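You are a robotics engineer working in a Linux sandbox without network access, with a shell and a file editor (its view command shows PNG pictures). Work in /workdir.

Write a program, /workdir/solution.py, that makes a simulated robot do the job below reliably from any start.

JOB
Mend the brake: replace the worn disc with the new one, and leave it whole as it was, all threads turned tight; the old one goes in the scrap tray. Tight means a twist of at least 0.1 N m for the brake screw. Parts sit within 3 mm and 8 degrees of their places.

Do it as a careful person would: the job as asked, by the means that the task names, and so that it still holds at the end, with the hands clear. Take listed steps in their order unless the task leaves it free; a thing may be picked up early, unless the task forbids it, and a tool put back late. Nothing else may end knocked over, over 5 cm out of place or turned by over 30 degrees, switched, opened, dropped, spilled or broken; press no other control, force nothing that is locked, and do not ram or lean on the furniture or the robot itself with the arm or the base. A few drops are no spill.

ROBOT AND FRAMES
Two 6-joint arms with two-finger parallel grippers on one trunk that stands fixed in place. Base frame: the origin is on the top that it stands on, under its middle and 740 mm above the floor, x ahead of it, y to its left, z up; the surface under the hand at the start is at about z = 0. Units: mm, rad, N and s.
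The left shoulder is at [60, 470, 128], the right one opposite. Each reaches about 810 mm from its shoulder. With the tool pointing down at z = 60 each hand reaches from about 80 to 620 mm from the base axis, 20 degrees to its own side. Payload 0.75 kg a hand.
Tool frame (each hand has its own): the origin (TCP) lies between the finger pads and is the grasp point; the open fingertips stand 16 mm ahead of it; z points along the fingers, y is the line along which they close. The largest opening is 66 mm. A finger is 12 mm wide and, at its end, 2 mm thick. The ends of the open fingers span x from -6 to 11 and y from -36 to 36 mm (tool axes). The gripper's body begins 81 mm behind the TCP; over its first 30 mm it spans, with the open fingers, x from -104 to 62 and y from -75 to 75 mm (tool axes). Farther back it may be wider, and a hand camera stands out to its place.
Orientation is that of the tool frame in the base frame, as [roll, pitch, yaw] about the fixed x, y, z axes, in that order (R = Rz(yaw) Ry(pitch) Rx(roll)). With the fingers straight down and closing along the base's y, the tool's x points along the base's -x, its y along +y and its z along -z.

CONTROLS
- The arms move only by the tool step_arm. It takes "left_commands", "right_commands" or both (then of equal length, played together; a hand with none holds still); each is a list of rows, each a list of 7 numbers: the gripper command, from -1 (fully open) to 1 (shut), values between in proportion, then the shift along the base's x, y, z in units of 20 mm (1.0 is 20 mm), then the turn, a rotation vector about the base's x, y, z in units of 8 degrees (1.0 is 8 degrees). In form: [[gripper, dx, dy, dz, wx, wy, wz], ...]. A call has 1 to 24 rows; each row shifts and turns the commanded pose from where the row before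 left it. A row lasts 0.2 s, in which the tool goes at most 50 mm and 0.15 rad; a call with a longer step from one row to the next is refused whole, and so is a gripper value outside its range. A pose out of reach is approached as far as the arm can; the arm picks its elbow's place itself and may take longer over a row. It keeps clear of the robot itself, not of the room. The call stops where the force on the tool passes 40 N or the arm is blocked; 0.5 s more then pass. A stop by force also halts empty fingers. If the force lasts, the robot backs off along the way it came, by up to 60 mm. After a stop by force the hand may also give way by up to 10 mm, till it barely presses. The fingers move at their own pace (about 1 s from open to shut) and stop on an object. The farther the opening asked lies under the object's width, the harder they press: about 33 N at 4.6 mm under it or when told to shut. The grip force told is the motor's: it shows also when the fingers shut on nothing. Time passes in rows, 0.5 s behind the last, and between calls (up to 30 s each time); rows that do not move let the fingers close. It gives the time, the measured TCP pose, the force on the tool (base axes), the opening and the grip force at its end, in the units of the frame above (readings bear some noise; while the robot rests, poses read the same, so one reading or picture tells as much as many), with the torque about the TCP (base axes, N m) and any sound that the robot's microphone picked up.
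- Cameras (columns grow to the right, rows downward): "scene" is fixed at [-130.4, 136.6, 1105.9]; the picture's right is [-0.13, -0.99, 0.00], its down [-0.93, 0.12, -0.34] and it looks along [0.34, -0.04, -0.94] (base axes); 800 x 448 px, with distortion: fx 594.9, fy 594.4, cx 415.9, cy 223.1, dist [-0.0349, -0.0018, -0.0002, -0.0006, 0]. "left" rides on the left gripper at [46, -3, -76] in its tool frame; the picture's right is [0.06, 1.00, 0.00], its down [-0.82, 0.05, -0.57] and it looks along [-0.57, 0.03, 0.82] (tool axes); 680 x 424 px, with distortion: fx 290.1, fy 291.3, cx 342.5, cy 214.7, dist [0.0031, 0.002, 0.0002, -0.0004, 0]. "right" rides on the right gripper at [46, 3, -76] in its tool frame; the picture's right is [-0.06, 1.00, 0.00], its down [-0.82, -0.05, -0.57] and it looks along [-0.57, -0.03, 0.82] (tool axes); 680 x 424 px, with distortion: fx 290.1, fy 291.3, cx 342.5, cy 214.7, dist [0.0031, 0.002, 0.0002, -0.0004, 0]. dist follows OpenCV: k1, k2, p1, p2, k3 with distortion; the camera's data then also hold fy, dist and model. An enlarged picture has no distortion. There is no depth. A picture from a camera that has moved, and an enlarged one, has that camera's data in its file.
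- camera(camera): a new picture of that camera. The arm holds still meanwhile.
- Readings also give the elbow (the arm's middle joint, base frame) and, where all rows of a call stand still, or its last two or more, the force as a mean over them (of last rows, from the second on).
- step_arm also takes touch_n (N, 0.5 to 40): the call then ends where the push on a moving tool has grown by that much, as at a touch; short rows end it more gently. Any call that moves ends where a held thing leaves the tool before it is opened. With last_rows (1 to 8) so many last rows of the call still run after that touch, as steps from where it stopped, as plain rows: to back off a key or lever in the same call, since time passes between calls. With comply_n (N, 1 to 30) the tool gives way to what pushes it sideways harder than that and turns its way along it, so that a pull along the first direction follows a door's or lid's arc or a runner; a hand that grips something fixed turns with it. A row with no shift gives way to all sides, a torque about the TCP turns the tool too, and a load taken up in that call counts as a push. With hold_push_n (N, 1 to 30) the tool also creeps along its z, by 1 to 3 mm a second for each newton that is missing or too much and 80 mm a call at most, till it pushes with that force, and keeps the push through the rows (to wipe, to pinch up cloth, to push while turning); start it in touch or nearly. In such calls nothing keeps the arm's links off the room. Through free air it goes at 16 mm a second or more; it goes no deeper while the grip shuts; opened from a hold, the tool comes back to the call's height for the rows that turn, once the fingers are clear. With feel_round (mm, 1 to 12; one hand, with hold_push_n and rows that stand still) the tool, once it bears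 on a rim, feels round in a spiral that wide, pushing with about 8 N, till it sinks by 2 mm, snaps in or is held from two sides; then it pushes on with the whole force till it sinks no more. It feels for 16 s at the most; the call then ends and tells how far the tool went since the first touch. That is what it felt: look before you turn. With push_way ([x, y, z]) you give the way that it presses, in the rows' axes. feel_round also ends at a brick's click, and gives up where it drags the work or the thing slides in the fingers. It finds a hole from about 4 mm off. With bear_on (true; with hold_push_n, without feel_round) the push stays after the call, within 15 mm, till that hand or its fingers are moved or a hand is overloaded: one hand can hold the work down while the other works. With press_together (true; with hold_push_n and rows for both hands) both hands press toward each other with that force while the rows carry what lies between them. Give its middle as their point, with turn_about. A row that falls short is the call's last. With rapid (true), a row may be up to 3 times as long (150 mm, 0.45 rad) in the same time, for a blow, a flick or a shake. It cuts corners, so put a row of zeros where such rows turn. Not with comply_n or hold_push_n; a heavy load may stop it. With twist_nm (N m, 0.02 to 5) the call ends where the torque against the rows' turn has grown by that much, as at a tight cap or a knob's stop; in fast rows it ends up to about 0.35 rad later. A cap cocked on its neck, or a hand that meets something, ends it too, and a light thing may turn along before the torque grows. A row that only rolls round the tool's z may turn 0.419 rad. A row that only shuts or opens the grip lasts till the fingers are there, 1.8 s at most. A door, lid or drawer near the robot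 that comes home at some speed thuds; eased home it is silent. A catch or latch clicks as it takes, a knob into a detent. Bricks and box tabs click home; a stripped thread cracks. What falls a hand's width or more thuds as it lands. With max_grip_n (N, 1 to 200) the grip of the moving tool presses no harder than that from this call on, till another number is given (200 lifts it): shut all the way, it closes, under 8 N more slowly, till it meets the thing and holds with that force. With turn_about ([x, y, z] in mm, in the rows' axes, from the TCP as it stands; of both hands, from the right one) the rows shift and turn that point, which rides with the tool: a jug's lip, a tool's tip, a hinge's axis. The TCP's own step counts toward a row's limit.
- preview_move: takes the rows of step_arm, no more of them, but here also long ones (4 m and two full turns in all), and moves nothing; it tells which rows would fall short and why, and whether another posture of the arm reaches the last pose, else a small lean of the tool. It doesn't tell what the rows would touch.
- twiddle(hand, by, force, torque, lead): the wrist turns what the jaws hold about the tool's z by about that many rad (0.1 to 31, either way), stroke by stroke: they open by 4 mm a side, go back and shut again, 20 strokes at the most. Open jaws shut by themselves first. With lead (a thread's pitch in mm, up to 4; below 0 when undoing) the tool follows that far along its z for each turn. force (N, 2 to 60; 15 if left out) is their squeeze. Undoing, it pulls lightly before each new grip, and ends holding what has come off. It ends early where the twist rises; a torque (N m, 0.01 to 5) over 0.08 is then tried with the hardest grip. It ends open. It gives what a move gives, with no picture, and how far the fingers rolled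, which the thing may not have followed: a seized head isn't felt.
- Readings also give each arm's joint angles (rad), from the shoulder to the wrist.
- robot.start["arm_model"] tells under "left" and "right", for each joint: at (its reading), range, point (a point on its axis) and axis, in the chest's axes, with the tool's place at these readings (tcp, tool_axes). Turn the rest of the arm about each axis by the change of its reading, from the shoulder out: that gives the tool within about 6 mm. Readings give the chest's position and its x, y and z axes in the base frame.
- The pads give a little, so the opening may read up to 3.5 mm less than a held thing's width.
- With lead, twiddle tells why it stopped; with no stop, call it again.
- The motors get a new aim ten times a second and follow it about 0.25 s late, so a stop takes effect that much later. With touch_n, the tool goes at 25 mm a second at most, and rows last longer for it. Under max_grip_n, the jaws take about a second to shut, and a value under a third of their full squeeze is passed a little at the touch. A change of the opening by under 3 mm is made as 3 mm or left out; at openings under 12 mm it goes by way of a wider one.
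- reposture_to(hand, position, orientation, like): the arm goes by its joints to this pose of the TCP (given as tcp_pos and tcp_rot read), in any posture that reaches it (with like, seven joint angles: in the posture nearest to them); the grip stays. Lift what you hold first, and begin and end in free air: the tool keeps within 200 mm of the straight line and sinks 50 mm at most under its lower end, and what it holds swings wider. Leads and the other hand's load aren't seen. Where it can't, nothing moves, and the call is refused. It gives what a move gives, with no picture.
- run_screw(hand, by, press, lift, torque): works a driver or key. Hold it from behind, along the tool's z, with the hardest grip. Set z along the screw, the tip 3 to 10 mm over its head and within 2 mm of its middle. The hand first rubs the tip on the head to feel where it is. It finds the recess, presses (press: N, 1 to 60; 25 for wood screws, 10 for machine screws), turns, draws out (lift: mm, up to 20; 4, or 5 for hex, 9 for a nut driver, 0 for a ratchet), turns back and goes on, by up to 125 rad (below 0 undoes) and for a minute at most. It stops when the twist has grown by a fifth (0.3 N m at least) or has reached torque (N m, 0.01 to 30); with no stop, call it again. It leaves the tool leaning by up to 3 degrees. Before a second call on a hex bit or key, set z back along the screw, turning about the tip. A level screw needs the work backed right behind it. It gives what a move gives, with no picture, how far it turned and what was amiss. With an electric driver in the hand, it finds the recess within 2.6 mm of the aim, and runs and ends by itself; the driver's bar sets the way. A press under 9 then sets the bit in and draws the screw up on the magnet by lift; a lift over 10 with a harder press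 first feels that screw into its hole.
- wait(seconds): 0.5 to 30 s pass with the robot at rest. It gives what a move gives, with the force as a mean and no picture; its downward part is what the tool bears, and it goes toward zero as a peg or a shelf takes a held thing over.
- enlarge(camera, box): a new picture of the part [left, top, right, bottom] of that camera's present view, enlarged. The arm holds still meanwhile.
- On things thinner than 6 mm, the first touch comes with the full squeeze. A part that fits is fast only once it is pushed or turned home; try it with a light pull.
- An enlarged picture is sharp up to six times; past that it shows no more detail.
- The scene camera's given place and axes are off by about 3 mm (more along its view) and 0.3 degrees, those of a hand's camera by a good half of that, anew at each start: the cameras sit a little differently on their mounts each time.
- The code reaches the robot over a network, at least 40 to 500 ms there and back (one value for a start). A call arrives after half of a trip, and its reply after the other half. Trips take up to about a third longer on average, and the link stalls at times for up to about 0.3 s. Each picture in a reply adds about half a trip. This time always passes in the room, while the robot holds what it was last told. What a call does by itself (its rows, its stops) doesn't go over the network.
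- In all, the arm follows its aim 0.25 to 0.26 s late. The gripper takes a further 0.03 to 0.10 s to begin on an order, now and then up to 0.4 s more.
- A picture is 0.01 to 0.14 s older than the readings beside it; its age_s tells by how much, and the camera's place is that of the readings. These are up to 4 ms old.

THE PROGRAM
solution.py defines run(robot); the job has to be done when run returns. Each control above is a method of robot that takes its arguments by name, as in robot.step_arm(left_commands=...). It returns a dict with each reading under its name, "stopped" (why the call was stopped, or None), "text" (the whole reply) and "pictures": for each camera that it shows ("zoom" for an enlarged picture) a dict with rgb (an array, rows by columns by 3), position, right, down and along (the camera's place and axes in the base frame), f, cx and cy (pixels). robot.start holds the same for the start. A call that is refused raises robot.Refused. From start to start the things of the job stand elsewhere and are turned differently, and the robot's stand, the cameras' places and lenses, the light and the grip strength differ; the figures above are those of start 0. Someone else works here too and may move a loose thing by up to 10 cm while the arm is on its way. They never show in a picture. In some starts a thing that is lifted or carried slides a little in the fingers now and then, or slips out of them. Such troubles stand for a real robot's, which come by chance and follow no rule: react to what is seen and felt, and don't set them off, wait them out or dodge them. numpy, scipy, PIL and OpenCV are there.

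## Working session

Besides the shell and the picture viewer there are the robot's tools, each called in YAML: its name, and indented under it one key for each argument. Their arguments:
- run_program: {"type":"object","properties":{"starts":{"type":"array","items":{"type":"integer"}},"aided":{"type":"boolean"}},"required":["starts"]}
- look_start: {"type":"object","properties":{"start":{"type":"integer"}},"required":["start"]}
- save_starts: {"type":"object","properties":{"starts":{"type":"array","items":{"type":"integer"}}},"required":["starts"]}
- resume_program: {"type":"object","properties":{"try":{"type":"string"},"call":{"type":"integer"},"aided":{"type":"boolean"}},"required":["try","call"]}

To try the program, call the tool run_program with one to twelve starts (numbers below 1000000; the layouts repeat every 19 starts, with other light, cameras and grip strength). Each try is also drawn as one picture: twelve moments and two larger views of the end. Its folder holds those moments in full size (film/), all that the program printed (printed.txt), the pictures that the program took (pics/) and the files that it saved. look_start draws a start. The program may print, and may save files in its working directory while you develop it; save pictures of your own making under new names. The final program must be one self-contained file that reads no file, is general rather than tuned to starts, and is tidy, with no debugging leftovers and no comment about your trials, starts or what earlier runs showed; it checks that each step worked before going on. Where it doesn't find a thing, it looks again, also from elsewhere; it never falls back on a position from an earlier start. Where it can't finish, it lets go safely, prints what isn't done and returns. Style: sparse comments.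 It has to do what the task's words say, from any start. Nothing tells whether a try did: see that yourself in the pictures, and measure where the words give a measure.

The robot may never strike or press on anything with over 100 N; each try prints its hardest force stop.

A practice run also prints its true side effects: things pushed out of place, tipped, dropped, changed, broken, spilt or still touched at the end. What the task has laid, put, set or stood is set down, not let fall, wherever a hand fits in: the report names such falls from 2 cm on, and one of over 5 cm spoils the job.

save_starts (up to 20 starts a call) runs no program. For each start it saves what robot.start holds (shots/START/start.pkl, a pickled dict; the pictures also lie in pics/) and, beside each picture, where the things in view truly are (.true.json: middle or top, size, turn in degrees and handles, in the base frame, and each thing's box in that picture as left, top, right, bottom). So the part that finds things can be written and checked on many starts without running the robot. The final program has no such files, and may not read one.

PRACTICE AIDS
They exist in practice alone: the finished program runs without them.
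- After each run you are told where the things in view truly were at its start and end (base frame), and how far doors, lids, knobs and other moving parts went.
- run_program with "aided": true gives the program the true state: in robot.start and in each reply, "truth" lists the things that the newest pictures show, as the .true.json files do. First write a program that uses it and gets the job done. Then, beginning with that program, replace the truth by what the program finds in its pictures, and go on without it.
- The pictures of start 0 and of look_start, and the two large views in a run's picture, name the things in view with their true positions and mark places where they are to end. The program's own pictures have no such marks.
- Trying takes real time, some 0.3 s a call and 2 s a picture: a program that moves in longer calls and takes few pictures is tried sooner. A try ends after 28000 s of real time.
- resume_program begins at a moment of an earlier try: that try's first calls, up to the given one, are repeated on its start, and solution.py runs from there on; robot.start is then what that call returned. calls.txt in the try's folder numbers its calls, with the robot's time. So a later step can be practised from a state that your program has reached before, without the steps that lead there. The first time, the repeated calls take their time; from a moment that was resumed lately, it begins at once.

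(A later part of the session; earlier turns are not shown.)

```bash
cd /workdir; cat dev/screws.py
```

```text
# ---------------------------------------------------------------- the driver

ACROSS, ALONG = 119.0, 114.5  # where the two grips lie on the handle


def crosswise(depth, back=0.0, side=0.0):
    """A hand across the driver's waist, its fingertips depth past the axis, in the driver's frame."""
    R = rot((0, -back, 0)) @ np.c_[UP, (0, 1, 0), (-1, 0, 0)]
    return flat(0, 0, 0, side) @ pose((-depth, 0, ACROSS) - R @ (PAD, 0, TIP), R)


def room_beside(side):
    """The opening and depth with which the lower finger of a leaning hand clears the board and its rails."""
    sin, cos = np.sin(abs(side)), np.cos(side)
    opening = 35 - 5 * sin
    outer = opening / 2 + 1.65
    board = (14.5 - outer * sin) / cos
    rail = 11 * cos - 20.5 * sin + (20.5 * cos + 11 * sin - outer) / 0.45
    return opening, min(10.0, board, rail)


def lengthwise(turn):
    """A hand that holds the driver from behind, its fingertips against the collar."""
    return flat(0, 0, 0, turn) @ pose((-PAD, 0, ALONG + TIP), np.diag([1.0, -1.0, -1.0]))


def from_behind(arm):
    return arm.hold[2, 2] < -0.7


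def askew(arm):
    """Whether a driver held from behind has worked its way toward the pads' edge, or tilted."""
    return abs(apply(arm.hold, ALONG * UP)[0] - PAD) > 6 or lean(arm.hold) > 9


def swayed(D, widest):
    return [spun(D, (0, 0, 150), turn) for turn in np.radians(sorted(range(-widest, widest + 1, 3), key=abs))]


class Passing(Bench):
    """One hand picks the driver up across its waist; the other takes it over from behind, to turn it."""

    def see_driver(self, arm, D, reach=0, slide=0, holder=None, views=None):
        """The driver's pose near D. Its bands look alike from behind, so fits start all along it."""
        views, pivot, fits = views or [arm.picture()], self.driver.pivot, []
        fingers = [Solid("finger", [apply(inv(holder.hold), f.points)], 0) for f in finger_bulk(holder.width)] if holder else []
        for reach, widest, rolls in ((reach, 9 * (reach > 15), [0]), (reach + 8, 9, [0, -22, 22, 45]), (reach + 20, 18, [0, 45])):
            near = locate(views[0], DRIVER + fingers, swayed(D, widest), self.driver.spread, (), reach, pivot)[0] if reach else D
            fits += [fit_pose(views, DRIVER, rolled(backed(near, z), roll), (3, 3, 4, 2, 2, 6), [(near, fingers)], (12, 6, 3, 2), pivot)
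                     for z in np.arange(-slide, slide + 1, 3) for roll in np.radians(rolls)]
            T, share, count = best_fit(fits)
            if share > 0.8:
                break
        log("  driver %.2f %d" % (share, count), len(fits), apply(inv(arm.true) @ T, [(0, 0, 0), (0, 0, ALONG)]).ravel(), "roll %.0f" % np.degrees(heading(inv(D) @ T)), "w", arm.width, arm.reply["clock"])  # DEV
        if share < 0.55 or count < 20:
            raise Failed("the driver is not where it should be")
        if holder:
            holder.hold = rolled(holder.hold, heading(inv(D) @ T))
        return T

    def check_hold(self, arm, slide=0, views=None):
        """See how the driver sits in the hand. From behind, the opening tells best how far it stands out."""
        views = views or [arm.picture()]
        D = self.see_driver(arm, arm.true @ arm.hold, 0, slide, None, views)
        if from_behind(arm):
            out = (inv(arm.true) @ D)[2, 3] - ALONG - TIP
            D = backed(D, np.clip(out, -0.5, 1 + 1.2 * max(0, arm.width - 22.4)) - out)
            D = fit_pose(views, DRIVER, D, (3, 3, 0.03, 2, 2, 1), (), (10, 5, 3, 2), self.driver.pivot)[0]
            log("    held", apply(inv(arm.true) @ D, [(0, 0, 0), (0, 0, ALONG)]).ravel(), "roll %.0f" % np.degrees(wrap(heading(inv(arm.true) @ D), np.pi / 2)))  # DEV
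        arm.hold = inv(arm.true) @ D
        return D

    def grip_driver(self, arm, D, H, opening, holder=None):
        """Close a hand across the driver from 70 mm off, looking on the way."""
        up = D[:3, 0]
        D = holder.true @ holder.hold if holder else D
        for back, reach, within in ((30, 25, 2.0), (5, 8, 1.0), (0, None, 1.0)):
            D = D if reach is None else self.see_driver(arm, D, reach, 0, holder)
            T = facing(D, up) @ H
            arm.opening = opening
            if back:
                arm.move(backed(T, back + 2), 20)
            arm.settle(backed(T, back), within, 1.5 * within, 2.5, 6 if back else 3)
        log("  gripping", *arm.miss(T), arm.force)  # DEV
        if np.linalg.norm(arm.miss(T)[0]) > 5:
            raise Failed("the driver was missed")
        if opening > 42:
            holder.limit_grip(6)
        arm.grip(0)
        if opening > 42:
            holder.limit_grip(200)
        if not 19 < arm.width < (27.5 if holder else 31):
            raise Failed("the driver was missed")
        arm.load, arm.hold = self.driver, inv(arm.true) @ D
        return facing(D, up)

    def pick_driver(self):
        D = facing(self.driver.T, UP)
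        choices = [(abs(side) + 1.5 * back + 4 * (0.07 - spare) + np.linalg.norm(arm.rest[:3, 3] - D[:3, 3]) / 1000
                    - bool(self.rack and self.rack[0] is arm), arm, back, side)
                   for arm in self.arms for back in np.radians([0, 15, 30]) for side in np.radians(np.arange(-54, 55, 2))
                   for spare in (0.07, 0.02)
                   if all(arm.reach(backed(D @ crosswise(room_beside(side)[1], back, side), by), spare) is not None for by in (0, 70))]
        if not choices:
            raise Failed("the driver is out of reach")
        _, arm, back, side = min(choices, key=lambda c: c[0])
        opening, depth = room_beside(side)
        H = crosswise(depth, back, side)
        log("pick", arm.side, np.degrees([back, side]), opening, depth)  # DEV
        arm.opening, arm.focus = OPEN, FINGERTIPS
        self.go(arm, backed(D @ H, 70))
        D = self.grip_driver(arm, D, H, opening)
        self.rack = self.rack or (arm, D, back, side, arm.offset)
        arm.move(raised(arm.true, 40), 15)
        self.check_hold(arm)
        return arm

    def meeting(self, giver):
        """Where the driver is passed, with its x toward one arm and its handle toward the other; and that other's grip."""
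        side = np.sign(giver.rest[1, 3])
        x, z = unit(np.array([[0, side, 1.0], [0, -side, 1.0]]))
        P = pose(np.array([235, 0, 260]) - 140 * z, np.c_[x, np.cross(z, x), z])
        return P, max((lengthwise(turn) for turn in (np.pi / 2, -np.pi / 2)), key=lambda K: (P @ K)[0, 0])

    def pass_on(self, giver):
        taker = self.other(giver)
        P, K = self.meeting(giver)
        self.go(giver, P @ inv(facing(giver.hold, -UP)))
        D, toward, views = self.check_hold(giver), -giver.true[:3, 2], []
        taker.opening, taker.focus = 50, FINGERTIPS
        taker.travel(facing(D, toward) @ K @ pose((22, 0, -130)), 250)
        for back, reach, within in ((85, 25, 2.0), (30, 8, 1.2), (3, 0, 1.0), (0, 0, 0.7), (-1, 0, 0.7), (-2, 0, 0.7)):
            views = [taker.picture()] + views[:1] * (back < 30)
            D = self.see_driver(taker, D, reach, 9, giver, views)
            T = backed(facing(D, toward) @ K, back)
            if back > 0:
                taker.move(backed(T, 3), 20)
            taker.settle(T, within, 1.5 * within, 1.5 * within, 6)
            taker.opening = 42
            if back <= 0 and np.linalg.norm(taker.miss(T)[0]) < 3:
                log("  taking", *taker.miss(T), "roll %.0f" % np.degrees(wrap(heading(inv(taker.true) @ D), np.pi / 2)))  # DEV
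                if 19 < taker.grip(0) < 26.5 - back:
                    break
                taker.grip(42)
        else:
            raise Failed("the driver was not taken over")
        taker.load, taker.hold, giver.load = self.driver, inv(taker.true) @ D, None
        giver.grip(48)
        giver.move(backed(giver.true, 55), 20)
        giver.travel(giver.rest, 200)
        self.check_hold(taker, 6)
        return taker

    def pass_back(self, holder):
        """A driver that has worked toward the pads' edge is pushed back between them by the closing fingers."""
        arm = self.other(holder)
        _, _, back, side, _ = self.rack
        (P, K), H = self.meeting(arm), crosswise(room_beside(side)[1], back)
        holder.focus = FINGERTIPS
        self.go(holder, P @ K)
        D = facing(self.check_hold(holder), (holder.true @ inv(K))[:3, 0])
        off = apply(inv(D) @ holder.true, (PAD, 0, TIP))[1]
        H = pose((0, off / 2, 0)) @ H
        arm.opening, arm.focus = 48 + abs(off), FINGERTIPS
        arm.travel(backed(D @ H, 70), 220)
        self.grip_driver(arm, D, H, 38 + abs(off), holder)
        holder.load = None
        holder.grip(44)
        holder.move(backed(holder.true, 115), 25)
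        holder.travel(holder.rest, 250)
        self.check_hold(arm)
        return arm

    def fetch_driver(self):
        """Gives the arm that holds the driver ready for turning."""
        arm = self.holder(self.driver) or self.pick_driver()
        if from_behind(arm) and askew(arm):
            arm = self.pass_back(arm)
        return arm if from_behind(arm) else self.pass_on(arm)

    def return_driver(self):
        if not self.rack:
            return
        arm = self.holder(self.driver) or self.pick_driver()
        arm = self.pass_back(arm) if from_behind(arm) else arm
        picker, D, back, side, offset = self.rack
        opening, depth = room_beside(side)
        T = D @ inv(facing(arm.hold, inv(crosswise(depth, back, side))[:3, 0]))
        arm.offset = offset if arm is picker else arm.offset
        self.go(arm, raised(T, 25))
        arm.settle(raised(T, 12), 1.5, 3, 1.5, 6)
        arm.follow([raised(T, z) for z in (8, 4, 0, -3)])
        log("  laid", *arm.miss(T), arm.force)  # DEV
        arm.load, self.driver.T = None, D
        arm.grip(opening)
        arm.move(backed(arm.true, 45), 15)
        self.driver.T = self.see_driver(arm, D, 10)
        if self.driver.off(D, self.driver.middle) > 25:
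            raise Failed("the driver did not stay in its place")
        self.rack = None
        self.park(arm)


# ---------------------------------------------------------------- the screws

ROLL = 2.9  # the wrist's travel either way in a stroke
IN, OUT = 1, -1
PRESS = 15.0
TIGHT = 0.28  # N m at the wrist: what the job asks, the wrist's own friction and a margin
GUARD = 0.35  # N m that end a fast stroke
GAIN, FULL = 0.75, 0.93  # how far a stroke moves a screw: as a rule, and at the most


class Screw:
    """How far a screw stands over its seat: as reckoned, at the least and at the most."""

    def __init__(self, end):
        self.end, self.misses = end, 0
        self.place(0, 0, 0)

    def place(self, rise, least, most):
        self.rise, self.least, self.most = np.clip([rise, least, most], 0, THREAD)
        self.home = None  # the way in which it has been turned to the end

    def turned(self, way, gain):
        self.place(self.rise - way * gain, self.least - FULL * (way == IN), self.most + FULL * (way == OUT))

    def finish(self, way):
        self.place(*[THREAD * (way == OUT)] * 3)
        self.home = way


class Screwing(Passing):
    def head(self, screw):
        return apply(self.motor.T, (screw.end * PITCH, 0, HEAD_TOP + screw.rise))

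    def watch_tip(self, arm, reach, slide=0):
        """See the driver in the hand and the motor behind it."""
        marks = np.vstack([apply(self.motor.T, oblong(55, 45, 76)), apply(arm.true @ arm.hold, (0, 0, 30))])
        close = arm.picture(marks, 1.1 + reach / 60)
        D = self.check_hold(arm, slide, [close, arm.picture()] if slide else [close])
        arm.focus = arm.hold[:3, 3]
        self.align(arm, close, reach, [(D, DRIVER)])

    def tip_from(self, arm, point):
        return apply(arm.true, arm.focus) - point

    def set_on(self, head, roll):
        """Bring the bit over a screw's head, with the wrist at a roll."""
        for _ in range(2):
            arm = self.fetch_driver()
            arm.focus = arm.hold[:3, 3]
            if np.linalg.norm(self.tip_from(arm, head)) < 22:
                arm.wind(roll)
            else:
                self.go(arm, arm.stance(head + 26 * UP, arm.focus, roll), 122)
                self.watch_tip(arm, 25, 3)
                arm.move(arm.stance(head + 10 * UP, arm.focus, roll))
            self.watch_tip(arm, 0)
            if not askew(arm):
                break
        height = np.clip(self.tip_from(arm, head)[2], 5.5, 8)
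        arm.settle(arm.stance(head + height * UP, arm.focus, arm.roll), 0.9, 2.5, 2.0, 6)
        return arm

    def stroke(self, screw, start, way, gain, turn):
        """Lower the bit by the shoulder alone, bring the wrist's axis over it, press, turn and draw out.

        Gives what turn gives, or None where the bit was off the screw."""
        head = self.head(screw)
        arm = self.set_on(head, start)
        log("hover tip", self.tip_from(arm, head), "lean %.1f" % lean(arm.true), arm.reply["clock"], "screw", screw.end, np.array([screw.least, screw.rise, screw.most]), true_screw(head))  # DEV
        J, free, height = arm.leverage[:3], arm.q + arm.bias, self.tip_from(arm, head)[2]
        lift, push = np.eye(6)[1] / J[2, 1], J.T @ arm.true[:3, 2] / STIFFNESS
        shift = np.r_[np.linalg.solve(J[:, :3], arm.true[:3, :2] @ arm.focus[:2]), 0, 0, 0]
        touch = free - np.sign(lift) * FRICTION_BAND - (height + 2.5) * lift + 3 * push
        arm.play([arm.command(q) for q in ((free + touch) / 2, touch, touch)])
        log("   touch", self.tip_from(arm, head), arm.force)  # DEV
        (x, y, z), outcome = self.tip_from(arm, head), None
        if np.hypot(x, y) < 3 and -7.5 < z < 4.5:
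            firm = touch + np.where(lift, PRESS - np.clip(arm.force[2], 2, 20), PRESS - 5) * push
            arm.play([arm.command(firm + shift + FRICTION_BAND * np.clip(shift / 0.004, -1, 1) * (lift == 0))])
            outcome = turn(arm)
            outcome = outcome if self.tip_from(arm, head)[2] > z - 5 else None
            screw.turned(way, gain * (outcome is not None))
            log("TURNED", way, gain, "tip", self.tip_from(arm, head), "F", arm.force, "tw %.2f" % arm.twist, "roll %.2f" % arm.roll, "w", arm.width, outcome, arm.stopped and arm.stopped[:70], arm.reply["clock"])  # DEV
        clear = 12 if outcome is None or arm.stopped else max(2.5, self.tip_from(arm, head)[2] + 5)
        slack = arm.spin * np.sign(arm.twist) * (0.06 + min(0.15, abs(arm.twist) / 4))
        up = np.r_[free[:5], arm.q[5] + slack] + np.sign(lift) * FRICTION_BAND + (clear + 2 - height) * lift
        for _ in range(4):
            arm.play([arm.command(up)] * 2)
            if self.tip_from(arm, head)[2] > clear:
                break
            up += 3 * lift
        if arm.astray:
            arm.reposture(np.r_[up[:5], arm.q[5]])
        screw.misses = (screw.misses + 1) * (outcome is None)
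        if screw.misses % 6 == 5:
            raise Failed("the bit does not stay on a screw")
        return outcome

    def whirl(self, screw, start, gain, *ways):
        """A fast stroke. False where it met resistance."""
        return self.stroke(screw, start, ways[-1], gain, lambda arm: all(arm.wind(way * ROLL, 0.29, twist_nm=GUARD) for way in ways))

    def snug(self, screw, twist):
        """A stroke in steps. True where the screw holds against a twist."""
        def turn(arm):
            return any(arm.wind(roll) and -arm.twist > twist for roll in np.linspace(-ROLL, ROLL, 20)[1:])

        return self.stroke(screw, -ROLL, IN, GAIN, turn)

    def measure(self, screw):
        """See from aside how far a screw's head stands over its seat."""
        arm, M, head = self.fetch_driver(), self.motor.T, self.head(screw)
        away, arm.focus = unit((arm.points[0] - head) * (1, 1, 0)), arm.hold[:3, 3]
        self.go(arm, arm.stance(head + 26 * UP + 150 * away, arm.focus, np.sign(arm.roll) * np.pi / 2, 0.05), 122)
        view = self.align(arm, arm.picture(apply(M, oblong(50, 36, 90)), 1.45), 21, [(arm.true @ arm.hold, DRIVER)])
        T, share, count = best_fit(fit_pose([view], HEAD, M @ flat(screw.end * PITCH, 0, z), (0.2, 0.2, 2, 0.3, 0.3, 0.1), [(M, COVER[:3])],
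                                            (6, 3, 2), (0, 0, HEAD_TOP)) for z in np.arange(0, 4.6, 0.75))
        log("RISE %.2f" % T[2, 3], "%.2f" % share, count, "reckoned %.2f" % screw.rise, true_screw(head), arm.reply["clock"])  # DEV
        screw.place(T[2, 3], T[2, 3] - 1.2, T[2, 3] + 1.7)
        return screw.rise

    def undo(self, screw):
        """A loose screw catches its thread again as the bit goes in, and comes free only after a good turn inward.
        So every stroke that may begin on a loose screw begins with such a turn."""
        for _ in range(5):
            while screw.most < THREAD - 0.2:
                self.whirl(screw, ROLL, GAIN, OUT)
            if self.measure(screw) > 1.8:
                strokes = round((THREAD + 0.8 - screw.rise) / 0.5)
                for _ in range(strokes + 5):
                    strokes -= bool(self.whirl(screw, 0.35, 0.5, IN, OUT))
                    if not strokes:
                        return screw.finish(OUT)
        raise Failed("a screw does not come undone")

    def run_in(self, screw, till):
        """Fast strokes, as long as the screw is sure to stand higher than till."""
        while screw.least > till:
            if self.whirl(screw, -ROLL, GAIN, IN) is False:
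                break

    def tighten(self, screw):
        for twist in np.linspace(TIGHT, 0.2, 4):
            self.run_in(screw, FULL)
            held = any(self.snug(screw, twist) for _ in range(3))
            if self.measure(screw) < 1.5 and held:
                return screw.finish(IN)
            if screw.rise > 2.2 and held:
                self.undo(screw)
        raise Failed("a screw does not get tight")
```

```bash
cd /workdir; cat dev/models.py dev/bench.py dev/note.py dev/dbg.py
```

```text
# ---------------------------------------------------------------- things

PITCH = 34.0  # from the shaft to each screw
HEAD_TOP, THREAD = 103.0, 4.0
FRAME = [slab("base", 60, 50, 0, 14, 1), slab("body", 30, 30, 14, 66, 2, 0), slab("top", 46, 31, 66, 76, 1),
         Rim("face", oblong(59, 49, 14.05)), Rim("face", oblong(45, 30, 76.05))]
PLATE = [Solid("plate", [lozenge(84), lozenge(92)])]
BORES = [Rim("bore", circle(r, 92.05, x)) for x, r in ((0, 4.8), (PITCH, 6), (-PITCH, 6))]
HOUSING = [Solid("flange", [lozenge(92), lozenge(98.5), lozenge(99, .5)]), drum("boss", 19, 99, 112, bevel=1),
           Rim("face", circle(18, 112.05)), Rim("hole", circle(5.45, 112.05)), *(drum("head", 5.3, 99, 105, x, 1, 0.0) for x in (PITCH, -PITCH))]
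COVER = PLATE + HOUSING
HEAD = [drum("head", 5.3, 99, 103, bevel=1.1), Rim("top", circle(4.2, 103.05))]
STUDS = [drum("shaft", 4, 84, 104, bevel=0.8), Rim("end", circle(3.2, 104.05)),
         *(drum("post", 5.5, 76, 92, x, 0.8) for x in (PITCH, -PITCH)), *(Rim("top", circle(r, 92.05, x)) for x in (PITCH, -PITCH) for r in (3.9, 4.65))]
HUB = [Solid("hub", [oblong(7, 7, 76), oblong(7, 7, 83.2), oblong(6.2, 6.2, 84)], 0), Rim("top", oblong(6.2, 6.2, 84.05))]
LINING = [drum("disc", 23, 76, 84), Rim("core", circle(14, 84.05))]
WHOLE = FRAME + LINING + COVER
DISC = [drum("disc", 23, -4, 4), Rim("core", circle(14, 4.05)), Rim("hole", oblong(7.4, 7.4, 4.05))]
TRAY = [Solid("tray", [rounded(65, 54.6, 7.8, z) for z in (0, 26.4)]),
        Rim("brim", rounded(65, 54.6, 7.8, 26.45)), Rim("inside", rounded(62.7, 52.3, 5.7, 26.45))]


def squarish(r, z, power=2.7):
    points = circle(1, 0, n=40)
    return points * r / (np.abs(points) ** power).sum(1, keepdims=True) ** (1 / power) + z * UP


# The driver's frame: the origin at its tip, z toward its handle, x up as it lies.
DRIVER = [Solid("shaft", [circle(r, z, n=24) for z, r in ((0, 0.7), (3, 2.5), (6, 3), (103, 3))]),
          Solid("collar", [squarish(r, z) for z, r in ((101.8, 7), (104, 10.6), (107, 12), (111, 12.1), (117, 11.1))]),
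          Solid("waist", [squarish(10.9, z) for z in (112, 130)], 0),
          Solid("grip", [squarish(r, z) for z, r in ((126.1, 11.8), (136, 13.5), (146, 14.75), (156, 15), (187, 15.1),
                                                     (195, 14.6), (199, 13.3), (202, 8.2), (203.6, 4))]),
          Rim("band", squarish(11.9, 126)), Rim("band", squarish(15.2, 186.8))]


def driver_guesses(view):
    """Poses in which the handle's blue collar, dark grip and blue end all fall on their colours."""
    blue, dark = colour_mask(view, "blue"), colour_mask(view, "dark")
    marks = [(z, blue) for z in (108, 114, 120, 191, 195, 199)] + [(z, dark & ~blue) for z in range(134, 184, 8)]
    for patch in patches(view, "blue", 30, 80, 2200):
        for at in (114, 195):
            poses = [flat(*patch[:2, 3], 24, yaw) @ pose((at, 0, 0), np.c_[UP, (0, 1, 0), (-1, 0, 0)])
                     for yaw in np.radians(np.arange(0, 360, 3))]
            uv = view.pixels(np.vstack([apply(T, [(6, 0, z) for z, _ in marks]) for T in poses]))
            hits = [mask[round(v), round(u)] if seen else 0.4
                    for (u, v), seen, (_, mask) in zip(uv, view.inside(uv), marks * len(poses))]
            score = np.reshape(hits, (len(poses), -1)).mean(1)
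            best = np.argmax(sum(np.roll(score, k) for k in range(-4, 5)))
            if score[best] > 0.6:
                yield poses[best]


class Thing:
    """Something to be found and handled; T is its pose as last seen."""

    def __init__(self, name, body, pivot, heights, spread, turns, guesses, least=0.6, narrowest=0.0, weight=0.0):
        self.name, self.body, self.pivot, self.heights, self.spread = name, body, np.array(pivot, float), heights, spread
        self.turns, self.least, self.narrowest, self.weight = turns, least, narrowest, weight
        self.guesses = guesses or self.around
        points = np.vstack([piece.points for piece in body])
        low, high = points.min(0), points.max(0)
        self.corners = np.array([np.where([k & 1, k & 2, k & 4], high, low) for k in range(8)])
        self.T, self.seated = None, False

    @property
    def middle(self):
        return apply(self.T, self.pivot)

    def off(self, T, point):
        return np.linalg.norm(apply(T, self.pivot) - point)

    def differs(self, T, by, degrees):
        return self.off(T, self.middle) > by or abs(wrap(heading(T) - heading(self.T))) > np.radians(degrees)

    def around(self, view):
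        return [pose((x, y, 0)) @ self.T for x in range(-90, 91, 30) for y in range(-90, 91, 30)]

    def settled(self, T, eye):
        """T shifted along the line of sight to a height at which the thing can lie."""
        at = apply(T, self.pivot)
        return pose((at - eye) * (np.clip(at[2], *self.heights) - at[2]) / (at[2] - eye[2])) @ T

    def fit(self, view, guesses, reach, others=(), turns=(0,), doubt=1.0, least=None):
        """The thing's pose near one of the guesses, or None where the picture doesn't bear it out."""
        T, share, count = best_fit(locate(view, self.body, [spun(guess, self.pivot, turn) for turn in np.radians(turns)],
                                          np.multiply(self.spread, doubt), others, reach, self.pivot) for guess in guesses)
        log("  fit", self.name, "%.2f %d" % (share, count), apply(T, self.pivot), apply(T, self.pivot) - apply(guesses[0], self.pivot), np.degrees(rotvec(inv(guesses[0]) @ T)))  # DEV
        return T if share > (least or self.least) and count > 20 else None


class Part(Thing):
    """A flat part, gripped across its middle. In its own frame, its underside is at foot and the fingertips go to level.
    Its last snug mm onto the motor are a close fit."""

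    def __init__(self, name, body, foot, level, span, snug, weight, ways, tilts, sides, turns, guesses):
        super().__init__(name, body, (0, 0, foot + 4), (4, 15), (8, 8, 6, 6, 6, 6), turns, guesses, 0.6, span - 10, weight)
        self.foot, self.span, self.snug = foot, span, snug
        self.length, self.radius = self.corners[-1, :2]
        self.grips = []
        for toward, awkward in ways:
            for tilt in tilts:
                H = leaning(level * UP, np.radians(toward), np.radians(tilt), 5.2 - abs(tilt) / 12)
                for side in sides:
                    axis = pose(level * UP) @ flat(0, 0, 0, np.radians(toward))
                    swung = axis @ pose(R=rot((np.radians(side), 0, 0))) @ inv(axis) @ H
                    self.grips.append((awkward + (tilt / 28) ** 2 - min(tilt, 0) / 30 + (side / 5) ** 2, raised(swung, 0.25 * abs(side))))
        self.grips.sort(key=lambda grip: grip[0])


def by_colour(kind, z, least, most, up=0.0):
    return lambda view: (raised(T, up) for T in patches(view, kind, z, least, most))


def block(T, top, a=0.0, b=0.0, r=0.0, x=0.0, y=0.0):
    """A rounded box that stands on the table, for keeping clear of things."""
    return (*apply(T, (x, y, 0))[:2], heading(T), a, b, r, top)


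def gaps(points, blocks):
    """Distance of points (..., 3) from the nearest block."""
    x, y, yaw, a, b, r, top = np.array(blocks).T
    dx, dy = points[..., :1] - x, points[..., 1:2] - y
    u, v = np.abs(dx * np.cos(yaw) + dy * np.sin(yaw)) - a, np.abs(dy * np.cos(yaw) - dx * np.sin(yaw)) - b
    side = np.hypot(np.maximum(u, 0), np.maximum(v, 0)) + np.minimum(np.maximum(u, v), 0) - r
    over = points[..., 2:] - top
    return (np.hypot(np.maximum(side, 0), np.maximum(over, 0)) + np.minimum(np.maximum(side, over), 0)).min(-1)


# ---------------------------------------------------------------- finding things

WORKSPACE = 460.0  # the things of the job lie within this distance of the trunk
LOOKOUTS = [(270, 230, 0), (270, 40, 0), (220, 330, 90), (140, 330, 150), (250, 150, -60)]  # x, outward, camera's azimuth
STEADY = (0.15, 0.15, 0.02, 0.03, 0.03, 0.08)  # what is left of the motor's spread after a short move


class Bench:
    """The arms, the cameras and what is known of the things on the table."""

    def __init__(self, robot):
        self.robot = robot
        self.arms = [Arm(robot, side) for side in ("left", "right")]
        self.scene = Camera(robot, "scene")
        self.motor = Thing("motor", WHOLE, (0, 0, 90), (90, 90), (8, 8, 8, 3, 3, 4), range(0, 180, 7), self.motor_guesses, 0.6)
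        self.driver = Thing("driver", DRIVER, (0, 0, 150), (15, 25), (8, 8, 8, 4, 4, 6), (0, -3, 3, -6, 6, -10, 10),
                            driver_guesses, 0.45, 12, 1.0)
        self.tray = Thing("tray", TRAY, (0, 0, 25), (25, 25), (8, 8, 6, 2, 2, 6), range(0, 180, 7),
                          by_colour("red", 18, 4000, 30000), 0.5)
        self.worn, self.new = (Part(name, DISC, -4, -2.5, 46, 8, 0.7, [(a, 0) for a in range(0, 360, 10)], range(-52, 37, 4), [0],
                                    range(0, 90, 10), by_colour(colour, 12, 450, 3000, 10))
                               for name, colour in (("worn disc", "dark"), ("new disc", "orange")))
        self.cover, self.housing, self.plate = (
            Part(name, body, foot, *measures, [(a + b, (a / wide) ** 2) for a in range(-wide, wide + 1, 7) for b in (0, 180)],
                 range(0, 37, 4), [0, -4, 4], range(0, 180, 7), colour and by_colour(colour, 25, 900, 7000, -foot))
            for name, body, colour, foot, *measures, wide in (("cover", COVER, "green", 84, 85.5, 50, 8, 4.5, 28),
                                                              ("housing", HOUSING, "green", 92, 102.5, 38, 5, 2.8, 42),
                                                              ("plate", PLATE + BORES, None, 84, 85.5, 50, 8, 1.7, 28)))
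        self.layers = [self.cover]  # the housing goes along on the plate, unless they come apart
        self.worn.seated = self.cover.seated = self.housing.seated = self.plate.seated = True
        self.rack = None  # where the driver belongs, while it is away
        self.refuge = None  # where the part in the hand can be set down

    def motor_guesses(self, view):
        return patches(view, "green", 103, 900, 7000) if self.housing.seated else self.motor.around(view)

    def spot(self, thing, camera, view):
        """Look closer at whatever may be the thing in a wide view."""
        last = np.array([150.0, 0, 0]) if thing.T is None else thing.middle
        taken = self.new.middle if thing is self.worn else 0
        guesses = sorted((T for T in thing.guesses(view) if thing.off(T, 0) < WORKSPACE and thing.off(T, taken) > 35),
                         key=lambda T: thing.off(T, last))
        for _ in range(6):
            if not guesses:
                break
            place = apply(guesses[0], thing.pivot)
            here = [T for T in guesses if thing.off(T, place) < 40]
            guesses = [T for T in guesses if thing.off(T, place) >= 40]
            close = camera.picture(np.vstack([apply(T, thing.corners) for T in here]), 1.3)
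            T = thing.fit(close, [T for T in thing.guesses(close) if thing.off(T, place) < 40] or here, 16, turns=thing.turns)
            if T is not None:
                if thing is not self.driver and thing.T is not None and T[:3, 0] @ thing.T[:3, 0] < 0:
                    T = rolled(T, np.pi)
                thing.T = thing.settled(T, close.T[:3, 3])
                return True
        return False

    def lookouts(self):
        yield self.scene
        for x, out, azimuth in LOOKOUTS:
            for arm in self.arms:
                side = np.sign(arm.rest[1, 3])
                T = hand_pose((x, side * out, 250), side * np.radians(azimuth))
                if not arm.load and arm.reach(T) is not None:
                    self.go(arm, T, 200)
                    yield arm

    def find(self, *things):
        """Search with the fixed camera first, then with the hands' cameras from several places."""
        for camera in self.lookouts():
            view = camera.picture()
            things = [thing for thing in things if not self.spot(thing, camera, view)]
            if not things:
                return
        raise Failed("not found: " + ", ".join(thing.name for thing in things))

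    def other(self, arm):
        return self.arms[arm is self.arms[0]]

    def holder(self, thing):
        return next((arm for arm in self.arms if arm.load is thing), None)

    def park(self, *arms):
        for arm in arms:
            if np.linalg.norm(arm.tip - tip_of(arm.rest)) > 40:
                arm.travel(arm.rest)

    def go(self, arm, T, level=135.0):
        """Travel with the other arm out of the way."""
        self.park(self.other(arm))
        arm.travel(T, level)

    def align(self, arm, view, reach, others=()):
        """Correct an arm's readings by how its camera sees the motor."""
        M = self.motor.T
        for reach, doubt, least in [(reach, 1, None), (45, 1, None)] if reach else [(0, STEADY, 0.75), (0, 0.35, None), (25, 1, None)]:
            T = self.motor.fit(view, [M], reach, others, (0, -4, 4, -8, 8) if reach else (0,), doubt, least)
            if T is not None and arm.trusted and self.motor.differs(T, 9, 4):
                self.motor.T = flat(*apply(T, self.motor.pivot)[:2], 0, heading(T))
                raise Failed("the motor has moved")
            if T is not None:
                arm.correct(M @ inv(T) @ arm.true)
                view.T = arm.eye
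                return view
        raise Failed("the motor is not where it was")

    def sight(self, arm, reach, others=()):
        marks = apply(self.motor.T, np.vstack([oblong(60, 50, 14), oblong(46, 31, 100)]))
        return self.align(arm, arm.picture(marks, 1.05 + reach / 60), reach, others)

    def overlook(self, arm, roll):
        self.go(arm, arm.stance(self.motor.middle + 22 * UP, np.array([-25, 0, 100]), np.clip(roll, -2.7, 2.7), 0.05))

    def find_motor(self):
        """Find the motor; if it stands somewhere new, let both hands see it there."""
        before = self.motor.T
        self.find(self.motor)
        if before is not None and not self.motor.differs(before, 8, 5):
            self.motor.T = before
            return False
        self.motor.T = flat(*self.motor.middle[:2], 0, heading(self.motor.T))
        for arm in self.arms:
            arm.trusted = False
            for roll in (0.0, 1.2, -1.2) * (arm.load is None):
                self.overlook(arm, roll)
                with suppress(Failed):
                    self.sight(arm, 25)
                    break
        self.park(*self.arms)
        return True

    def survey(self):
        for arm in self.arms:
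            arm.reposture(arm.reach(arm.rest))
        if all(self.find_motor() for _ in range(4)):
            raise Failed("the motor keeps moving")
        self.find(self.driver, self.new, self.tray)


import pickle, json  # DEV
np.set_printoptions(precision=2, suppress=True, linewidth=170)  # DEV
VERBOSE = [0]; LOG = []; MOVES = open("moves.txt", "w")
def note(arm, *a):
    if not a:
        LOG.append(dict(side=arm.side, t=arm.reply["clock"], aim=arm.solve(arm.aim, arm.q), q=arm.q, F=arm.force, M=np.array(arm.reply[arm.side+"_torque"]), J=arm.forward(arm.q, True)[1], tw=arm.twist, text=arm.reply["text"], w=arm.width, tip=arm.tip))
        d = LOG[-1]; print(d["side"][0], "%.1f" % d["t"], "c-q", (d["aim"] - d["q"]) * 1000, "q", np.round(d["q"] * 1000, 1), "bias", arm.bias * 1000, "F", d["F"], "tip", d["tip"], "w", d["w"], file=MOVES, flush=True)
        extra = [l for l in arm.reply["text"].split("\n") if not l.startswith(("left_", "right_", "clock", "chest", "left joints allow", "right joints allow", "stops so far"))]
        if extra or arm.stopped:
            print("   !!", arm.reply["clock"], arm.stopped, [l for l in extra if arm.stopped is None or arm.stopped not in l])
    elif VERBOSE[0] or a[0] in ("unsettled", "lower"):
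        log("      ", *a)
def show(arm, tag=""):
    print(tag, "t", arm.reply["clock"], "tip", arm.tip, "lean %.1f" % lean(arm.true), "F", arm.force, "tw %.2f" % arm.twist, "w", arm.width, arm.reply[arm.side + "_grasp_force"])
def truth(o, name):
    return [t for t in o["truth"] if t["name"] == name and "centre" in t]


import traceback
STOP = [False]; FIRST = [0]
LOGF = open("log.txt", "w")
def log(*a): print(*a, file=LOGF, flush=True)
def true_screw(S):
    s = [t for t in truth(TRUTH[0], "brake screw") if np.linalg.norm(t["centre"][:2] - S[:2]) < 25] if "truth" in TRUTH[0] else []
    return (s[0]["centre"], s[0]["yaw"], s[0].get("tilt")) if s else None
TRUTH = [None]
class Spy:
    def __init__(self, robot): self.r = robot; self.start = robot.start; TRUTH[0] = robot.start; self.Refused = robot.Refused
    @property
    def _n(self): return self.r._n
    def __getattr__(self, k):
        f = getattr(self.r, k)
        def g(*a, **kw):
            o = f(*a, **kw)
            if o.get("truth"): TRUTH[0] = o
            return o
        return g

SKIP = ("robot", "reply", "lens", "load", "guesses", "body")
def things_of(job): return {k: v for k, v in job.__dict__.items() if isinstance(v, Thing)}
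def save(name, job):
    state = {k: v for k, v in job.__dict__.items() if k not in ("robot", "arms", "scene", "steps") and not isinstance(v, Thing)}
    state["layers"] = [p.name for p in job.layers]; state["screws"] = [dict(s.__dict__) for s in job.screws]
    if state["rack"]: state["rack"] = (job.arms.index(state["rack"][0]),) + state["rack"][1:]
    arms = [({k: v for k, v in a.__dict__.items() if k not in SKIP}, [k for k, v in things_of(job).items() if v is a.load]) for a in job.arms]
    start = {k: v for k, v in job.robot.start.items()}
    pickle.dump((state, arms, {k: (v.T, getattr(v, "seated", None)) for k, v in things_of(job).items()}, start), open(name + ".pkl", "wb"))
    print("saved", name, "at", job.robot._n - 1 + BASE[0], "t", max(a.reply["clock"] for a in job.arms))
    log("saved", name, "at", job.robot._n - 1 + BASE[0], "t", max(a.reply["clock"] for a in job.arms))
BASE = [0]
def load(robot, path, call=0):
    state, arms, things, start = pickle.load(open("/workdir/runs/" + path + ".pkl", "rb")); BASE[0] = call
    now = robot.start; robot = Spy(robot); robot.start = start
    job = Job(robot)
    job.layers[:] = [getattr(job, n) for n in state.pop("layers", ["cover"])]
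    for s, d in zip(job.screws, state.pop("screws", [])): s.__dict__.update(d)
    job.__dict__.update(state)
    if job.rack: job.rack = (job.arms[job.rack[0]],) + job.rack[1:]
    for k, T in things.items():
        getattr(job, k).T = T[0] if isinstance(T, tuple) else T
        getattr(job, k).seated = T[1]
    job.seat(job.worn, job.worn.seated)
    for a, (d, held) in zip(job.arms, arms):
        d.pop('bias', 0); a.__dict__.update(d); a.reply = now; a.load = getattr(job, held[0]) if held else None
        if a.side + "_tcp_pos" in now: a.take(now)
    return job
```

```bash
cd /workdir; cat dev/v_core.py
```

```text
from contextlib import suppress
from itertools import islice

import cv2
import numpy as np
from scipy.spatial import ConvexHull
from scipy.spatial.transform import Rotation

# ---------------------------------------------------------------- geometry

UP = np.array([0.0, 0.0, 1.0])


def pose(p=(0, 0, 0), R=None):
    T = np.eye(4)
    T[:3, 3] = p
    if R is not None:
        T[:3, :3] = R
    return T


def rot(v):
    return Rotation.from_rotvec(v).as_matrix()


def rotvec(R):
    return Rotation.from_matrix(R[:3, :3]).as_rotvec()


def flat(x, y, z, yaw=0.0):
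    return pose((x, y, z), rot((0, 0, yaw)))


def inv(T):
    return pose(-T[:3, :3].T @ T[:3, 3], T[:3, :3].T)


def apply(T, X):
    return np.asarray(X, float) @ T[:3, :3].T + T[:3, 3]


def unit(v):
    return v / (np.linalg.norm(v, axis=-1, keepdims=True) + 1e-12)


def wrap(a, period=2 * np.pi):
    return (a + period / 2) % period - period / 2


def raised(T, by):
    return pose(by * UP) @ T


def backed(T, by):
    return T @ pose(-by * UP)


def rolled(T, by):
    return T @ flat(0, 0, 0, by)


def spun(T, point, by):
    """T turned about the vertical through a point of its own."""
    at = pose(apply(T, point))
    return at @ flat(0, 0, 0, by) @ inv(at) @ T


def facing(T, way):
    """T turned about its own z till its x points along way as nearly as it can."""
    x, y, _ = way @ T[:3, :3]
    return rolled(T, np.arctan2(y, x))


def heading(T):
    return np.arctan2(T[1, 0], T[0, 0])


def lean(T):
    return np.degrees(np.arccos(min(1.0, abs(T[2, 2]))))


# ---------------------------------------------------------------- shapes


def circle(r, z, x=0.0, y=0.0, n=48):
    a = np.arange(n) * 2 * np.pi / n
    return np.c_[x + r * np.cos(a), y + r * np.sin(a), np.full(n, z)]


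def oblong(a, b, z):
    return np.array([[a, b, z], [-a, b, z], [-a, -b, z], [a, -b, z]], float)


class Solid:
    """A convex piece: it gives an outline and hides what lies behind it."""

    def __init__(self, name, points, weight=1.0):
        hull = ConvexHull(np.vstack(points))
        self.name, self.weight = name, weight
        self.points = hull.points[hull.vertices]
        self.planes = np.unique(hull.equations.round(5), axis=0)

    def outline(self, eye_T):
        P = apply(eye_T, self.points)
        if P[:, 2].min() < 3:
            return None
        flat_points = (P[:, :2] / P[:, 2:] * 1000).astype(np.float32)
        order = cv2.convexHull(flat_points, returnPoints=False).ravel()
        return self.points[np.r_[order, order[0]]]

    def hides(self, eye, X, grow):
        a = self.planes[:, :3] @ eye + self.planes[:, 3] - grow
        b = (X - eye) @ self.planes[:, :3].T
        t = -a / np.where(np.abs(b) < 1e-9, 1e-9, b)
        enter = np.where(b < 0, t, 0).max(1)
        leave = np.where(b >= 0, t, 9).min(1)
        return (enter < leave) & (enter < 1 - (2 * max(grow, 0) + 0.3) / np.linalg.norm(X - eye, axis=1))


class Rim:
    """An edge drawn on a body, closed unless told otherwise."""

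    def __init__(self, name, points, weight=1.0, closed=True):
        self.name, self.weight = name, weight
        self.points = np.vstack([points, points[:1]]) if closed else np.array(points, float)

    def outline(self, eye_T):
        return self.points if apply(eye_T, self.points)[:, 2].min() > 3 else None


def drum(name, r, z0, z1, x=0.0, bevel=0.0, weight=1.0, n=48):
    return Solid(name, [circle(r - c, z, x, n=n) for c, z in
                        ((0, z0), (0, z1 - bevel), (bevel, z1))], weight)


def slab(name, a, b, z0, z1, bevel=0.0, weight=1.0):
    return Solid(name, [oblong(a - c, b - c, z) for c, z in
                        ((bevel, z0), (0, z0 + bevel), (0, z1 - bevel), (bevel, z1))], weight)


def rounded(a, b, r, z):
    return np.vstack([circle(r, z, *corner[:2], n=16)[(4 * k + np.arange(5)) % 16]
                      for k, corner in enumerate(oblong(a - r, b - r, z))])


def lozenge(z, less=0.0):
    return np.vstack([circle(25 - less, z, n=64), circle(10 - less, z, 34), circle(10 - less, z, -34)])


# ---------------------------------------------------------------- pictures


class View:
    """A picture with its lens; T is the camera's pose."""

    def __init__(self, pic):
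        self.rgb = np.ascontiguousarray(pic["rgb"][..., :3]).astype(np.uint8)
        self.h, self.w = self.rgb.shape[:2]
        self.f = np.array([pic["f"], pic.get("fy", pic["f"])], float)
        self.c = np.array([pic["cx"], pic["cy"]], float)
        self.dist = np.array(pic.get("dist", np.zeros(5)), float)
        axes = np.c_[pic["right"], pic["down"], pic["along"]]
        self.T = pose(pic["position"], Rotation.from_matrix(axes).as_matrix())
        self.tone = cv2.GaussianBlur(np.sqrt(self.rgb.astype(np.float32) * 255 + 800), (0, 0), 0.7)
        self.blind = np.zeros((self.h, self.w), np.uint8)

    def project(self, P):
        P = np.atleast_2d(P)
        x, y = (P[:, :2] / np.maximum(P[:, 2:], 1e-3)).T
        k1, k2, p1, p2, k3 = self.dist
        r = np.minimum(x * x + y * y, 3.0)
        s = 1 + r * (k1 + r * (k2 + r * k3))
        return np.c_[x * s + 2 * p1 * x * y + p2 * (r + 2 * x * x),
                     y * s + p1 * (r + 2 * y * y) + 2 * p2 * x * y] * self.f + self.c

    def rays(self, uv):
        uv = np.atleast_2d(uv).astype(float)
        P = np.c_[(uv - self.c) / self.f, np.ones(len(uv))]
        for _ in range(5):
            P[:, :2] += (uv - self.project(P)) / self.f
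        return P

    def pixels(self, X):
        return self.project(apply(inv(self.T), X))

    def on_level(self, uv, z):
        d = self.rays(uv) @ self.T[:3, :3].T
        return self.T[:3, 3] + d * ((z - self.T[2, 3]) / np.minimum(d[:, 2], -1e-3))[:, None]

    def inside(self, uv, margin=0):
        ok = np.all((uv >= margin) & (uv <= np.array([self.w, self.h]) - 1 - margin), axis=1)
        at = uv[ok].round().astype(int)
        ok[ok] = self.blind[at[:, 1], at[:, 0]] == 0
        return ok

    def sample(self, image, uv):
        maps = uv.astype(np.float32).reshape(len(uv), -1, 2)
        out = cv2.remap(image, maps, None, cv2.INTER_LINEAR, borderMode=cv2.BORDER_REPLICATE)
        return out.reshape(uv.shape[:-1] + image.shape[2:])


def edge_points(view, T, body, others=(), gap=6.0):
    """Visible points on the edges of a body at pose T in the camera's frame."""
    X, D, owner = [], [], []
    for i, piece in enumerate(body):
        loop = piece.outline(T) if piece.weight else None
        if loop is None:
            continue
        P = apply(T, loop)
        step = np.linalg.norm(np.diff(P[:, :2] / P[:, 2:], axis=0), axis=1) * view.f[0]
        run = np.r_[0, np.cumsum(step)]
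        n = int(np.clip(run[-1] / gap, 12, 260))
        at = (np.arange(n) + 0.5) * run[-1] / n
        k = np.searchsorted(run, at) - 1
        d = loop[k + 1] - loop[k]
        X.append(loop[k] + d * ((at - run[k]) / step[k])[:, None])
        D.append(unit(d))
        owner.append(np.full(n, i))
    if not X:
        return np.zeros((0, 3)), np.zeros((0, 2)), np.zeros((0, 2)), np.zeros(0, int)
    X, D, owner = np.vstack(X), np.vstack(D), np.concatenate(owner)
    uv = view.project(apply(T, X))
    keep = view.inside(uv, 4)
    for To, pieces, grow in [(T, body, -0.15)] + [(To, b, 0.6) for To, b in others]:
        eye, Xo = inv(To)[:3, 3], apply(inv(To) @ T, X)
        for i, piece in enumerate(pieces):
            if isinstance(piece, Solid) and keep.any():
                test = keep & ((owner != i) | (pieces is not body))
                keep[test] = ~piece.hides(eye, Xo[test], grow)
    X, D, owner, uv = X[keep], D[keep], owner[keep], uv[keep]
    t = unit(view.project(apply(T, X + 0.05 * D)) - uv)
    return X, uv, np.c_[t[:, 1], -t[:, 0]], owner


def edge_peaks(view, uv, normal, reach, keep=5):
    """The clearest edges within reach along each normal: their offsets and how clear they are."""
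    s = np.arange(-2 * reach - 2, 2 * reach + 3) * 0.5
    along = np.c_[-normal[:, 1], normal[:, 0]]
    line = uv[:, None] + s[None, :, None] * normal[:, None]
    tone = sum(view.sample(view.tone, line + k * along[:, None]) for k in (-1.5, 0, 1.5)) / 3
    change = tone[:, 2:] - tone[:, :-2]
    grey = change.mean(2, keepdims=True)
    g = np.sqrt((grey ** 2).sum(2) + 3 * ((change - grey) ** 2).sum(2))
    a, b, c = g[:, :-2], g[:, 1:-1], g[:, 2:]
    offset = s[2:-2] + 0.25 * (a - c) / np.minimum(a - 2 * b + c, -1e-6)
    clear = ((b >= a) & (b > c) & (b > 1.8)) * b / (b + 6)
    order = np.argsort(-clear, axis=1)[:, :keep]
    return np.take_along_axis(offset, order, 1), np.take_along_axis(clear, order, 1)


def consensus(J, offset, clear, width, hold, back, reach, draws):
    """The small motion that lays the most points on edges. Random picks of edges give the starts."""
    rng, rows = np.random.default_rng(0), np.arange(len(J))
    places = np.arange(-4 * reach - 8, 4 * reach + 9) / 4
    closeness = clear[:, None] / (1 + ((places[:, None] - offset[:, None]) / width[:, None, None]) ** 2) ** 2
    merit, nearest = closeness.max(2), np.take_along_axis(offset, closeness.argmax(2), 1)

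    def solve(J, w, r):
        weighted = np.swapaxes(J * w[..., None], -1, -2)
        return np.linalg.solve(weighted @ J + np.diag(hold), weighted @ r[..., None] + (hold * back)[:, None])[..., 0]

    def best(D, keep):
        at = np.clip((D @ J.T - places[0]) * 4 + 0.5, 0, len(places) - 1).astype(int)
        order = np.argsort(0.5 * ((D - back) ** 2 @ hold) - merit[rows, at].sum(1))[:keep]
        return D[order], at[order]

    point, peak = np.unravel_index(rng.choice(clear.size, (draws, 8), p=(clear / clear.sum()).ravel()), clear.shape)
    D = np.vstack([np.zeros(6), solve(J[point], 1 / width[point] ** 2, offset[point, peak])])
    for keep in (80, 40, 20, 10, 5, 2):
        D, at = best(D, keep)
        D = solve(J, merit[rows, at] / width ** 2, nearest[rows, at])
    D, at = best(D, 1)
    matched = (np.abs(J @ D[0] - nearest[rows, at[0]]) < width) & (merit[rows, at[0]] > 0)
    return D[0], matched


def fit_pose(views, body, T0, spread, others=(), reaches=(8, 4, 2), pivot=(0, 0, 0)):
    """Refine a body's pose on its edges; others are (pose, body) pairs that may hide it.

    spread: how far (mm, degrees; the body's axes) the pose may lie from T0.
    Gives the pose, the share of edge points that match, and their count.
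    """
    T, pivot = T0.copy(), np.array(pivot, float)
    hold = 1 / np.r_[spread[:3], np.radians(spread[3:])] ** 2
    for reach in reaches:
        rows = []
        for view in views:
            into = inv(view.T)
            Tc = into @ T
            X, uv, normal, _ = edge_points(view, Tc, body, [(into @ To, b) for To, b in others])
            if len(X):
                P = apply(Tc, X)
                nf = normal * view.f / P[:, 2:]
                g = np.c_[nf, -(nf * P[:, :2]).sum(1) / P[:, 2]] @ Tc[:3, :3]
                rows.append((np.c_[g, np.cross(X - pivot, g)], *edge_peaks(view, uv, normal, reach),
                             np.maximum(1.0, 0.3 * view.f[0] / P[:, 2])))
        if not any(row[2].any() for row in rows):
            return T, 0.0, 0
        E = inv(T) @ T0
        d, matched = consensus(*map(np.concatenate, zip(*rows)), hold, np.r_[apply(E, pivot) - pivot, rotvec(E)], reach, 150 * (reach - 2))
        R = rot(d[3:])
        T = T @ pose(d[:3] + pivot - R @ pivot, R)
    return T, matched.mean(), int(matched.sum())


def edge_maps(view, shrink, border):
    """For eight directions, how clearly an edge runs across each place."""
    tone = cv2.resize(view.tone, None, fx=1 / shrink, fy=1 / shrink, interpolation=cv2.INTER_AREA)
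    blind = cv2.resize(view.blind, tone.shape[1::-1], interpolation=cv2.INTER_NEAREST) > 0
    gx, gy = cv2.Sobel(tone, cv2.CV_32F, 1, 0) / 8, cv2.Sobel(tone, cv2.CV_32F, 0, 1) / 8
    xx, xy, yy = (gx * gx).sum(2), (gx * gy).sum(2), (gy * gy).sum(2)
    maps = []
    for a in np.arange(8) * np.pi / 8:
        power = xx * np.cos(a) ** 2 + xy * np.sin(2 * a) + yy * np.sin(a) ** 2
        clear = (power / (xx + yy + 1e-3)) ** 3 * power / (power + 40)
        clear[blind] = 0.15
        maps.append(np.pad(cv2.GaussianBlur(clear.astype(np.float32), (0, 0), 0.7), border, constant_values=0.15))
    return maps


def search_pose(view, body, guesses, others, reach, pivot, keep=4):
    """The likeliest poses of a body within reach (mm) of one of the guesses."""
    into = inv(view.T)
    centre = apply(into @ guesses[0], pivot)
    scale = view.f[0] / max(centre[2], 20)
    shrink = max(1.0, scale / 1.1)
    n = int(min(80, reach * scale / shrink + 2))
    maps, found = edge_maps(view, shrink, n + 1), []
    rest = [(into @ To, b) for To, b in others]
    for guess in guesses:
        for depth in np.arange(-(reach // 14), reach // 14 + 1) * 9:
            T = pose(unit(centre) * depth) @ into @ guess
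            _, uv, normal, owner = edge_points(view, T, body, rest, 2.5 * shrink)
            weights = np.array([piece.weight for piece in body])[owner]
            bins = (np.arctan2(normal[:, 1], normal[:, 0]) * 8 / np.pi).round().astype(int) % 8
            score = np.zeros((2 * n + 1, 2 * n + 1), np.float32)
            for (u, v), k, w in zip(((uv + 0.5) / shrink).astype(int) + 1, bins, weights):
                score += w * maps[k][v:v + 2 * n + 1, u:u + 2 * n + 1]
            for _ in range(2):
                _, best, _, at = cv2.minMaxLoc(score)
                shift = np.r_[(np.array(at) - n) * shrink / view.f * apply(T, pivot)[2], 0]
                found.append((best / (weights.sum() + 10), view.T @ pose(shift) @ T))
                cv2.circle(score, at, 4, 0, -1)
    return [T for _, T in sorted(found, key=lambda f: -f[0])[:keep]]


def locate(view, body, guesses, spread, others=(), reach=0, pivot=(0, 0, 0)):
    """Search for a body near the guesses and fit it."""
    px = view.f[0] / max(apply(inv(view.T) @ guesses[0], pivot)[2], 20)
    steps = [int(np.clip(4 * px, 7, 24)), int(np.clip(2 * px, 4, 10)), 4, 2]
    starts = guesses[:1] + search_pose(view, body, guesses, others, reach, pivot) if reach else guesses
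    return best_fit(fit_pose([view], body, T, spread, others, steps, pivot) for T in starts)


def best_fit(fits):
    return max(fits, key=lambda fit: fit[1] * fit[2] ** 0.4)


def silhouette(view, T, body):
    T, mask = inv(view.T) @ T, np.zeros((view.h, view.w), np.uint8)
    for piece in body:
        loop = piece.outline(T) if isinstance(piece, Solid) else None
        if loop is not None:
            uv = np.clip(view.project(apply(T, loop)), -4000, 4000)
            cv2.fillConvexPoly(mask, (uv * 16).round().astype(np.int32), 1, shift=4)
    return mask


def colour_mask(view, kind):
    r, g, b = cv2.GaussianBlur(view.rgb, (0, 0), 0.7).astype(np.float32).transpose(2, 0, 1) + 4
    mask = {"green": lambda: (g > 1.35 * r) & (g > 1.12 * b) & (g > 20),
            "red": lambda: (r > 2.1 * g) & (r > 2.1 * b) & (r > 35),
            "blue": lambda: (b > 1.3 * g) & (b > 1.7 * r) & (b > 35),
            "orange": lambda: (r > 1.31 * g) & (r < 2.1 * g) & (g > 1.12 * b) & (r > 35),
            "dark": lambda: np.maximum(r, b) < 0.55 * np.median(g)}[kind]()
    return (mask & (view.blind == 0)).astype(np.uint8)


def patches(view, kind, z, least, most):
    """Middles and long axes of the patches of a colour whose area at height z lies between two sizes."""
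    mask = cv2.morphologyEx(colour_mask(view, kind), cv2.MORPH_CLOSE, np.ones((3, 3)))
    count, labels, stats, _ = cv2.connectedComponentsWithStats(mask)
    for k in range(1, count):
        if stats[k, 4] < 6:
            continue
        rows, columns = np.nonzero(labels == k)
        X = view.on_level(np.c_[columns, rows], z)
        depth = apply(inv(view.T), X)[:, 2]
        area = depth ** 3 / view.f.prod() / (view.T[2, 3] - z)
        if least < area.sum() < most:
            spread = np.cov(X[:, :2].T, aweights=area)
            yield flat(*np.average(X[:, :2], 0, area), 0, 0.5 * np.arctan2(2 * spread[0, 1], spread[0, 0] - spread[1, 1]))


class Camera:
    def __init__(self, robot, side):
        self.robot, self.side = robot, side
        self.lens = View(robot.start["pictures"][side])

    @property
    def eye(self):
        return self.lens.T

    def picture(self, around=None, margin=1.15):
        """A new picture, enlarged on some points if they are given."""
        if around is None:
            view = View(self.robot.camera(camera=self.side)["pictures"][self.side])
        else:
            size = np.array([self.lens.w, self.lens.h])
            uv = np.clip(self.lens.project(apply(inv(self.eye), around)), 0, size)
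            box = size * np.clip((np.ptp(uv, axis=0) / size).max() * margin, 1 / 6, 1.0)
            corner = np.clip((uv.max(0) + uv.min(0) - box) / 2, 0, size - box)
            reply = self.robot.enlarge(camera=self.side, box=[int(x) for x in np.r_[corner, corner + box]])
            view = View(reply["pictures"]["zoom"])
        view.T = self.eye
        return view
```

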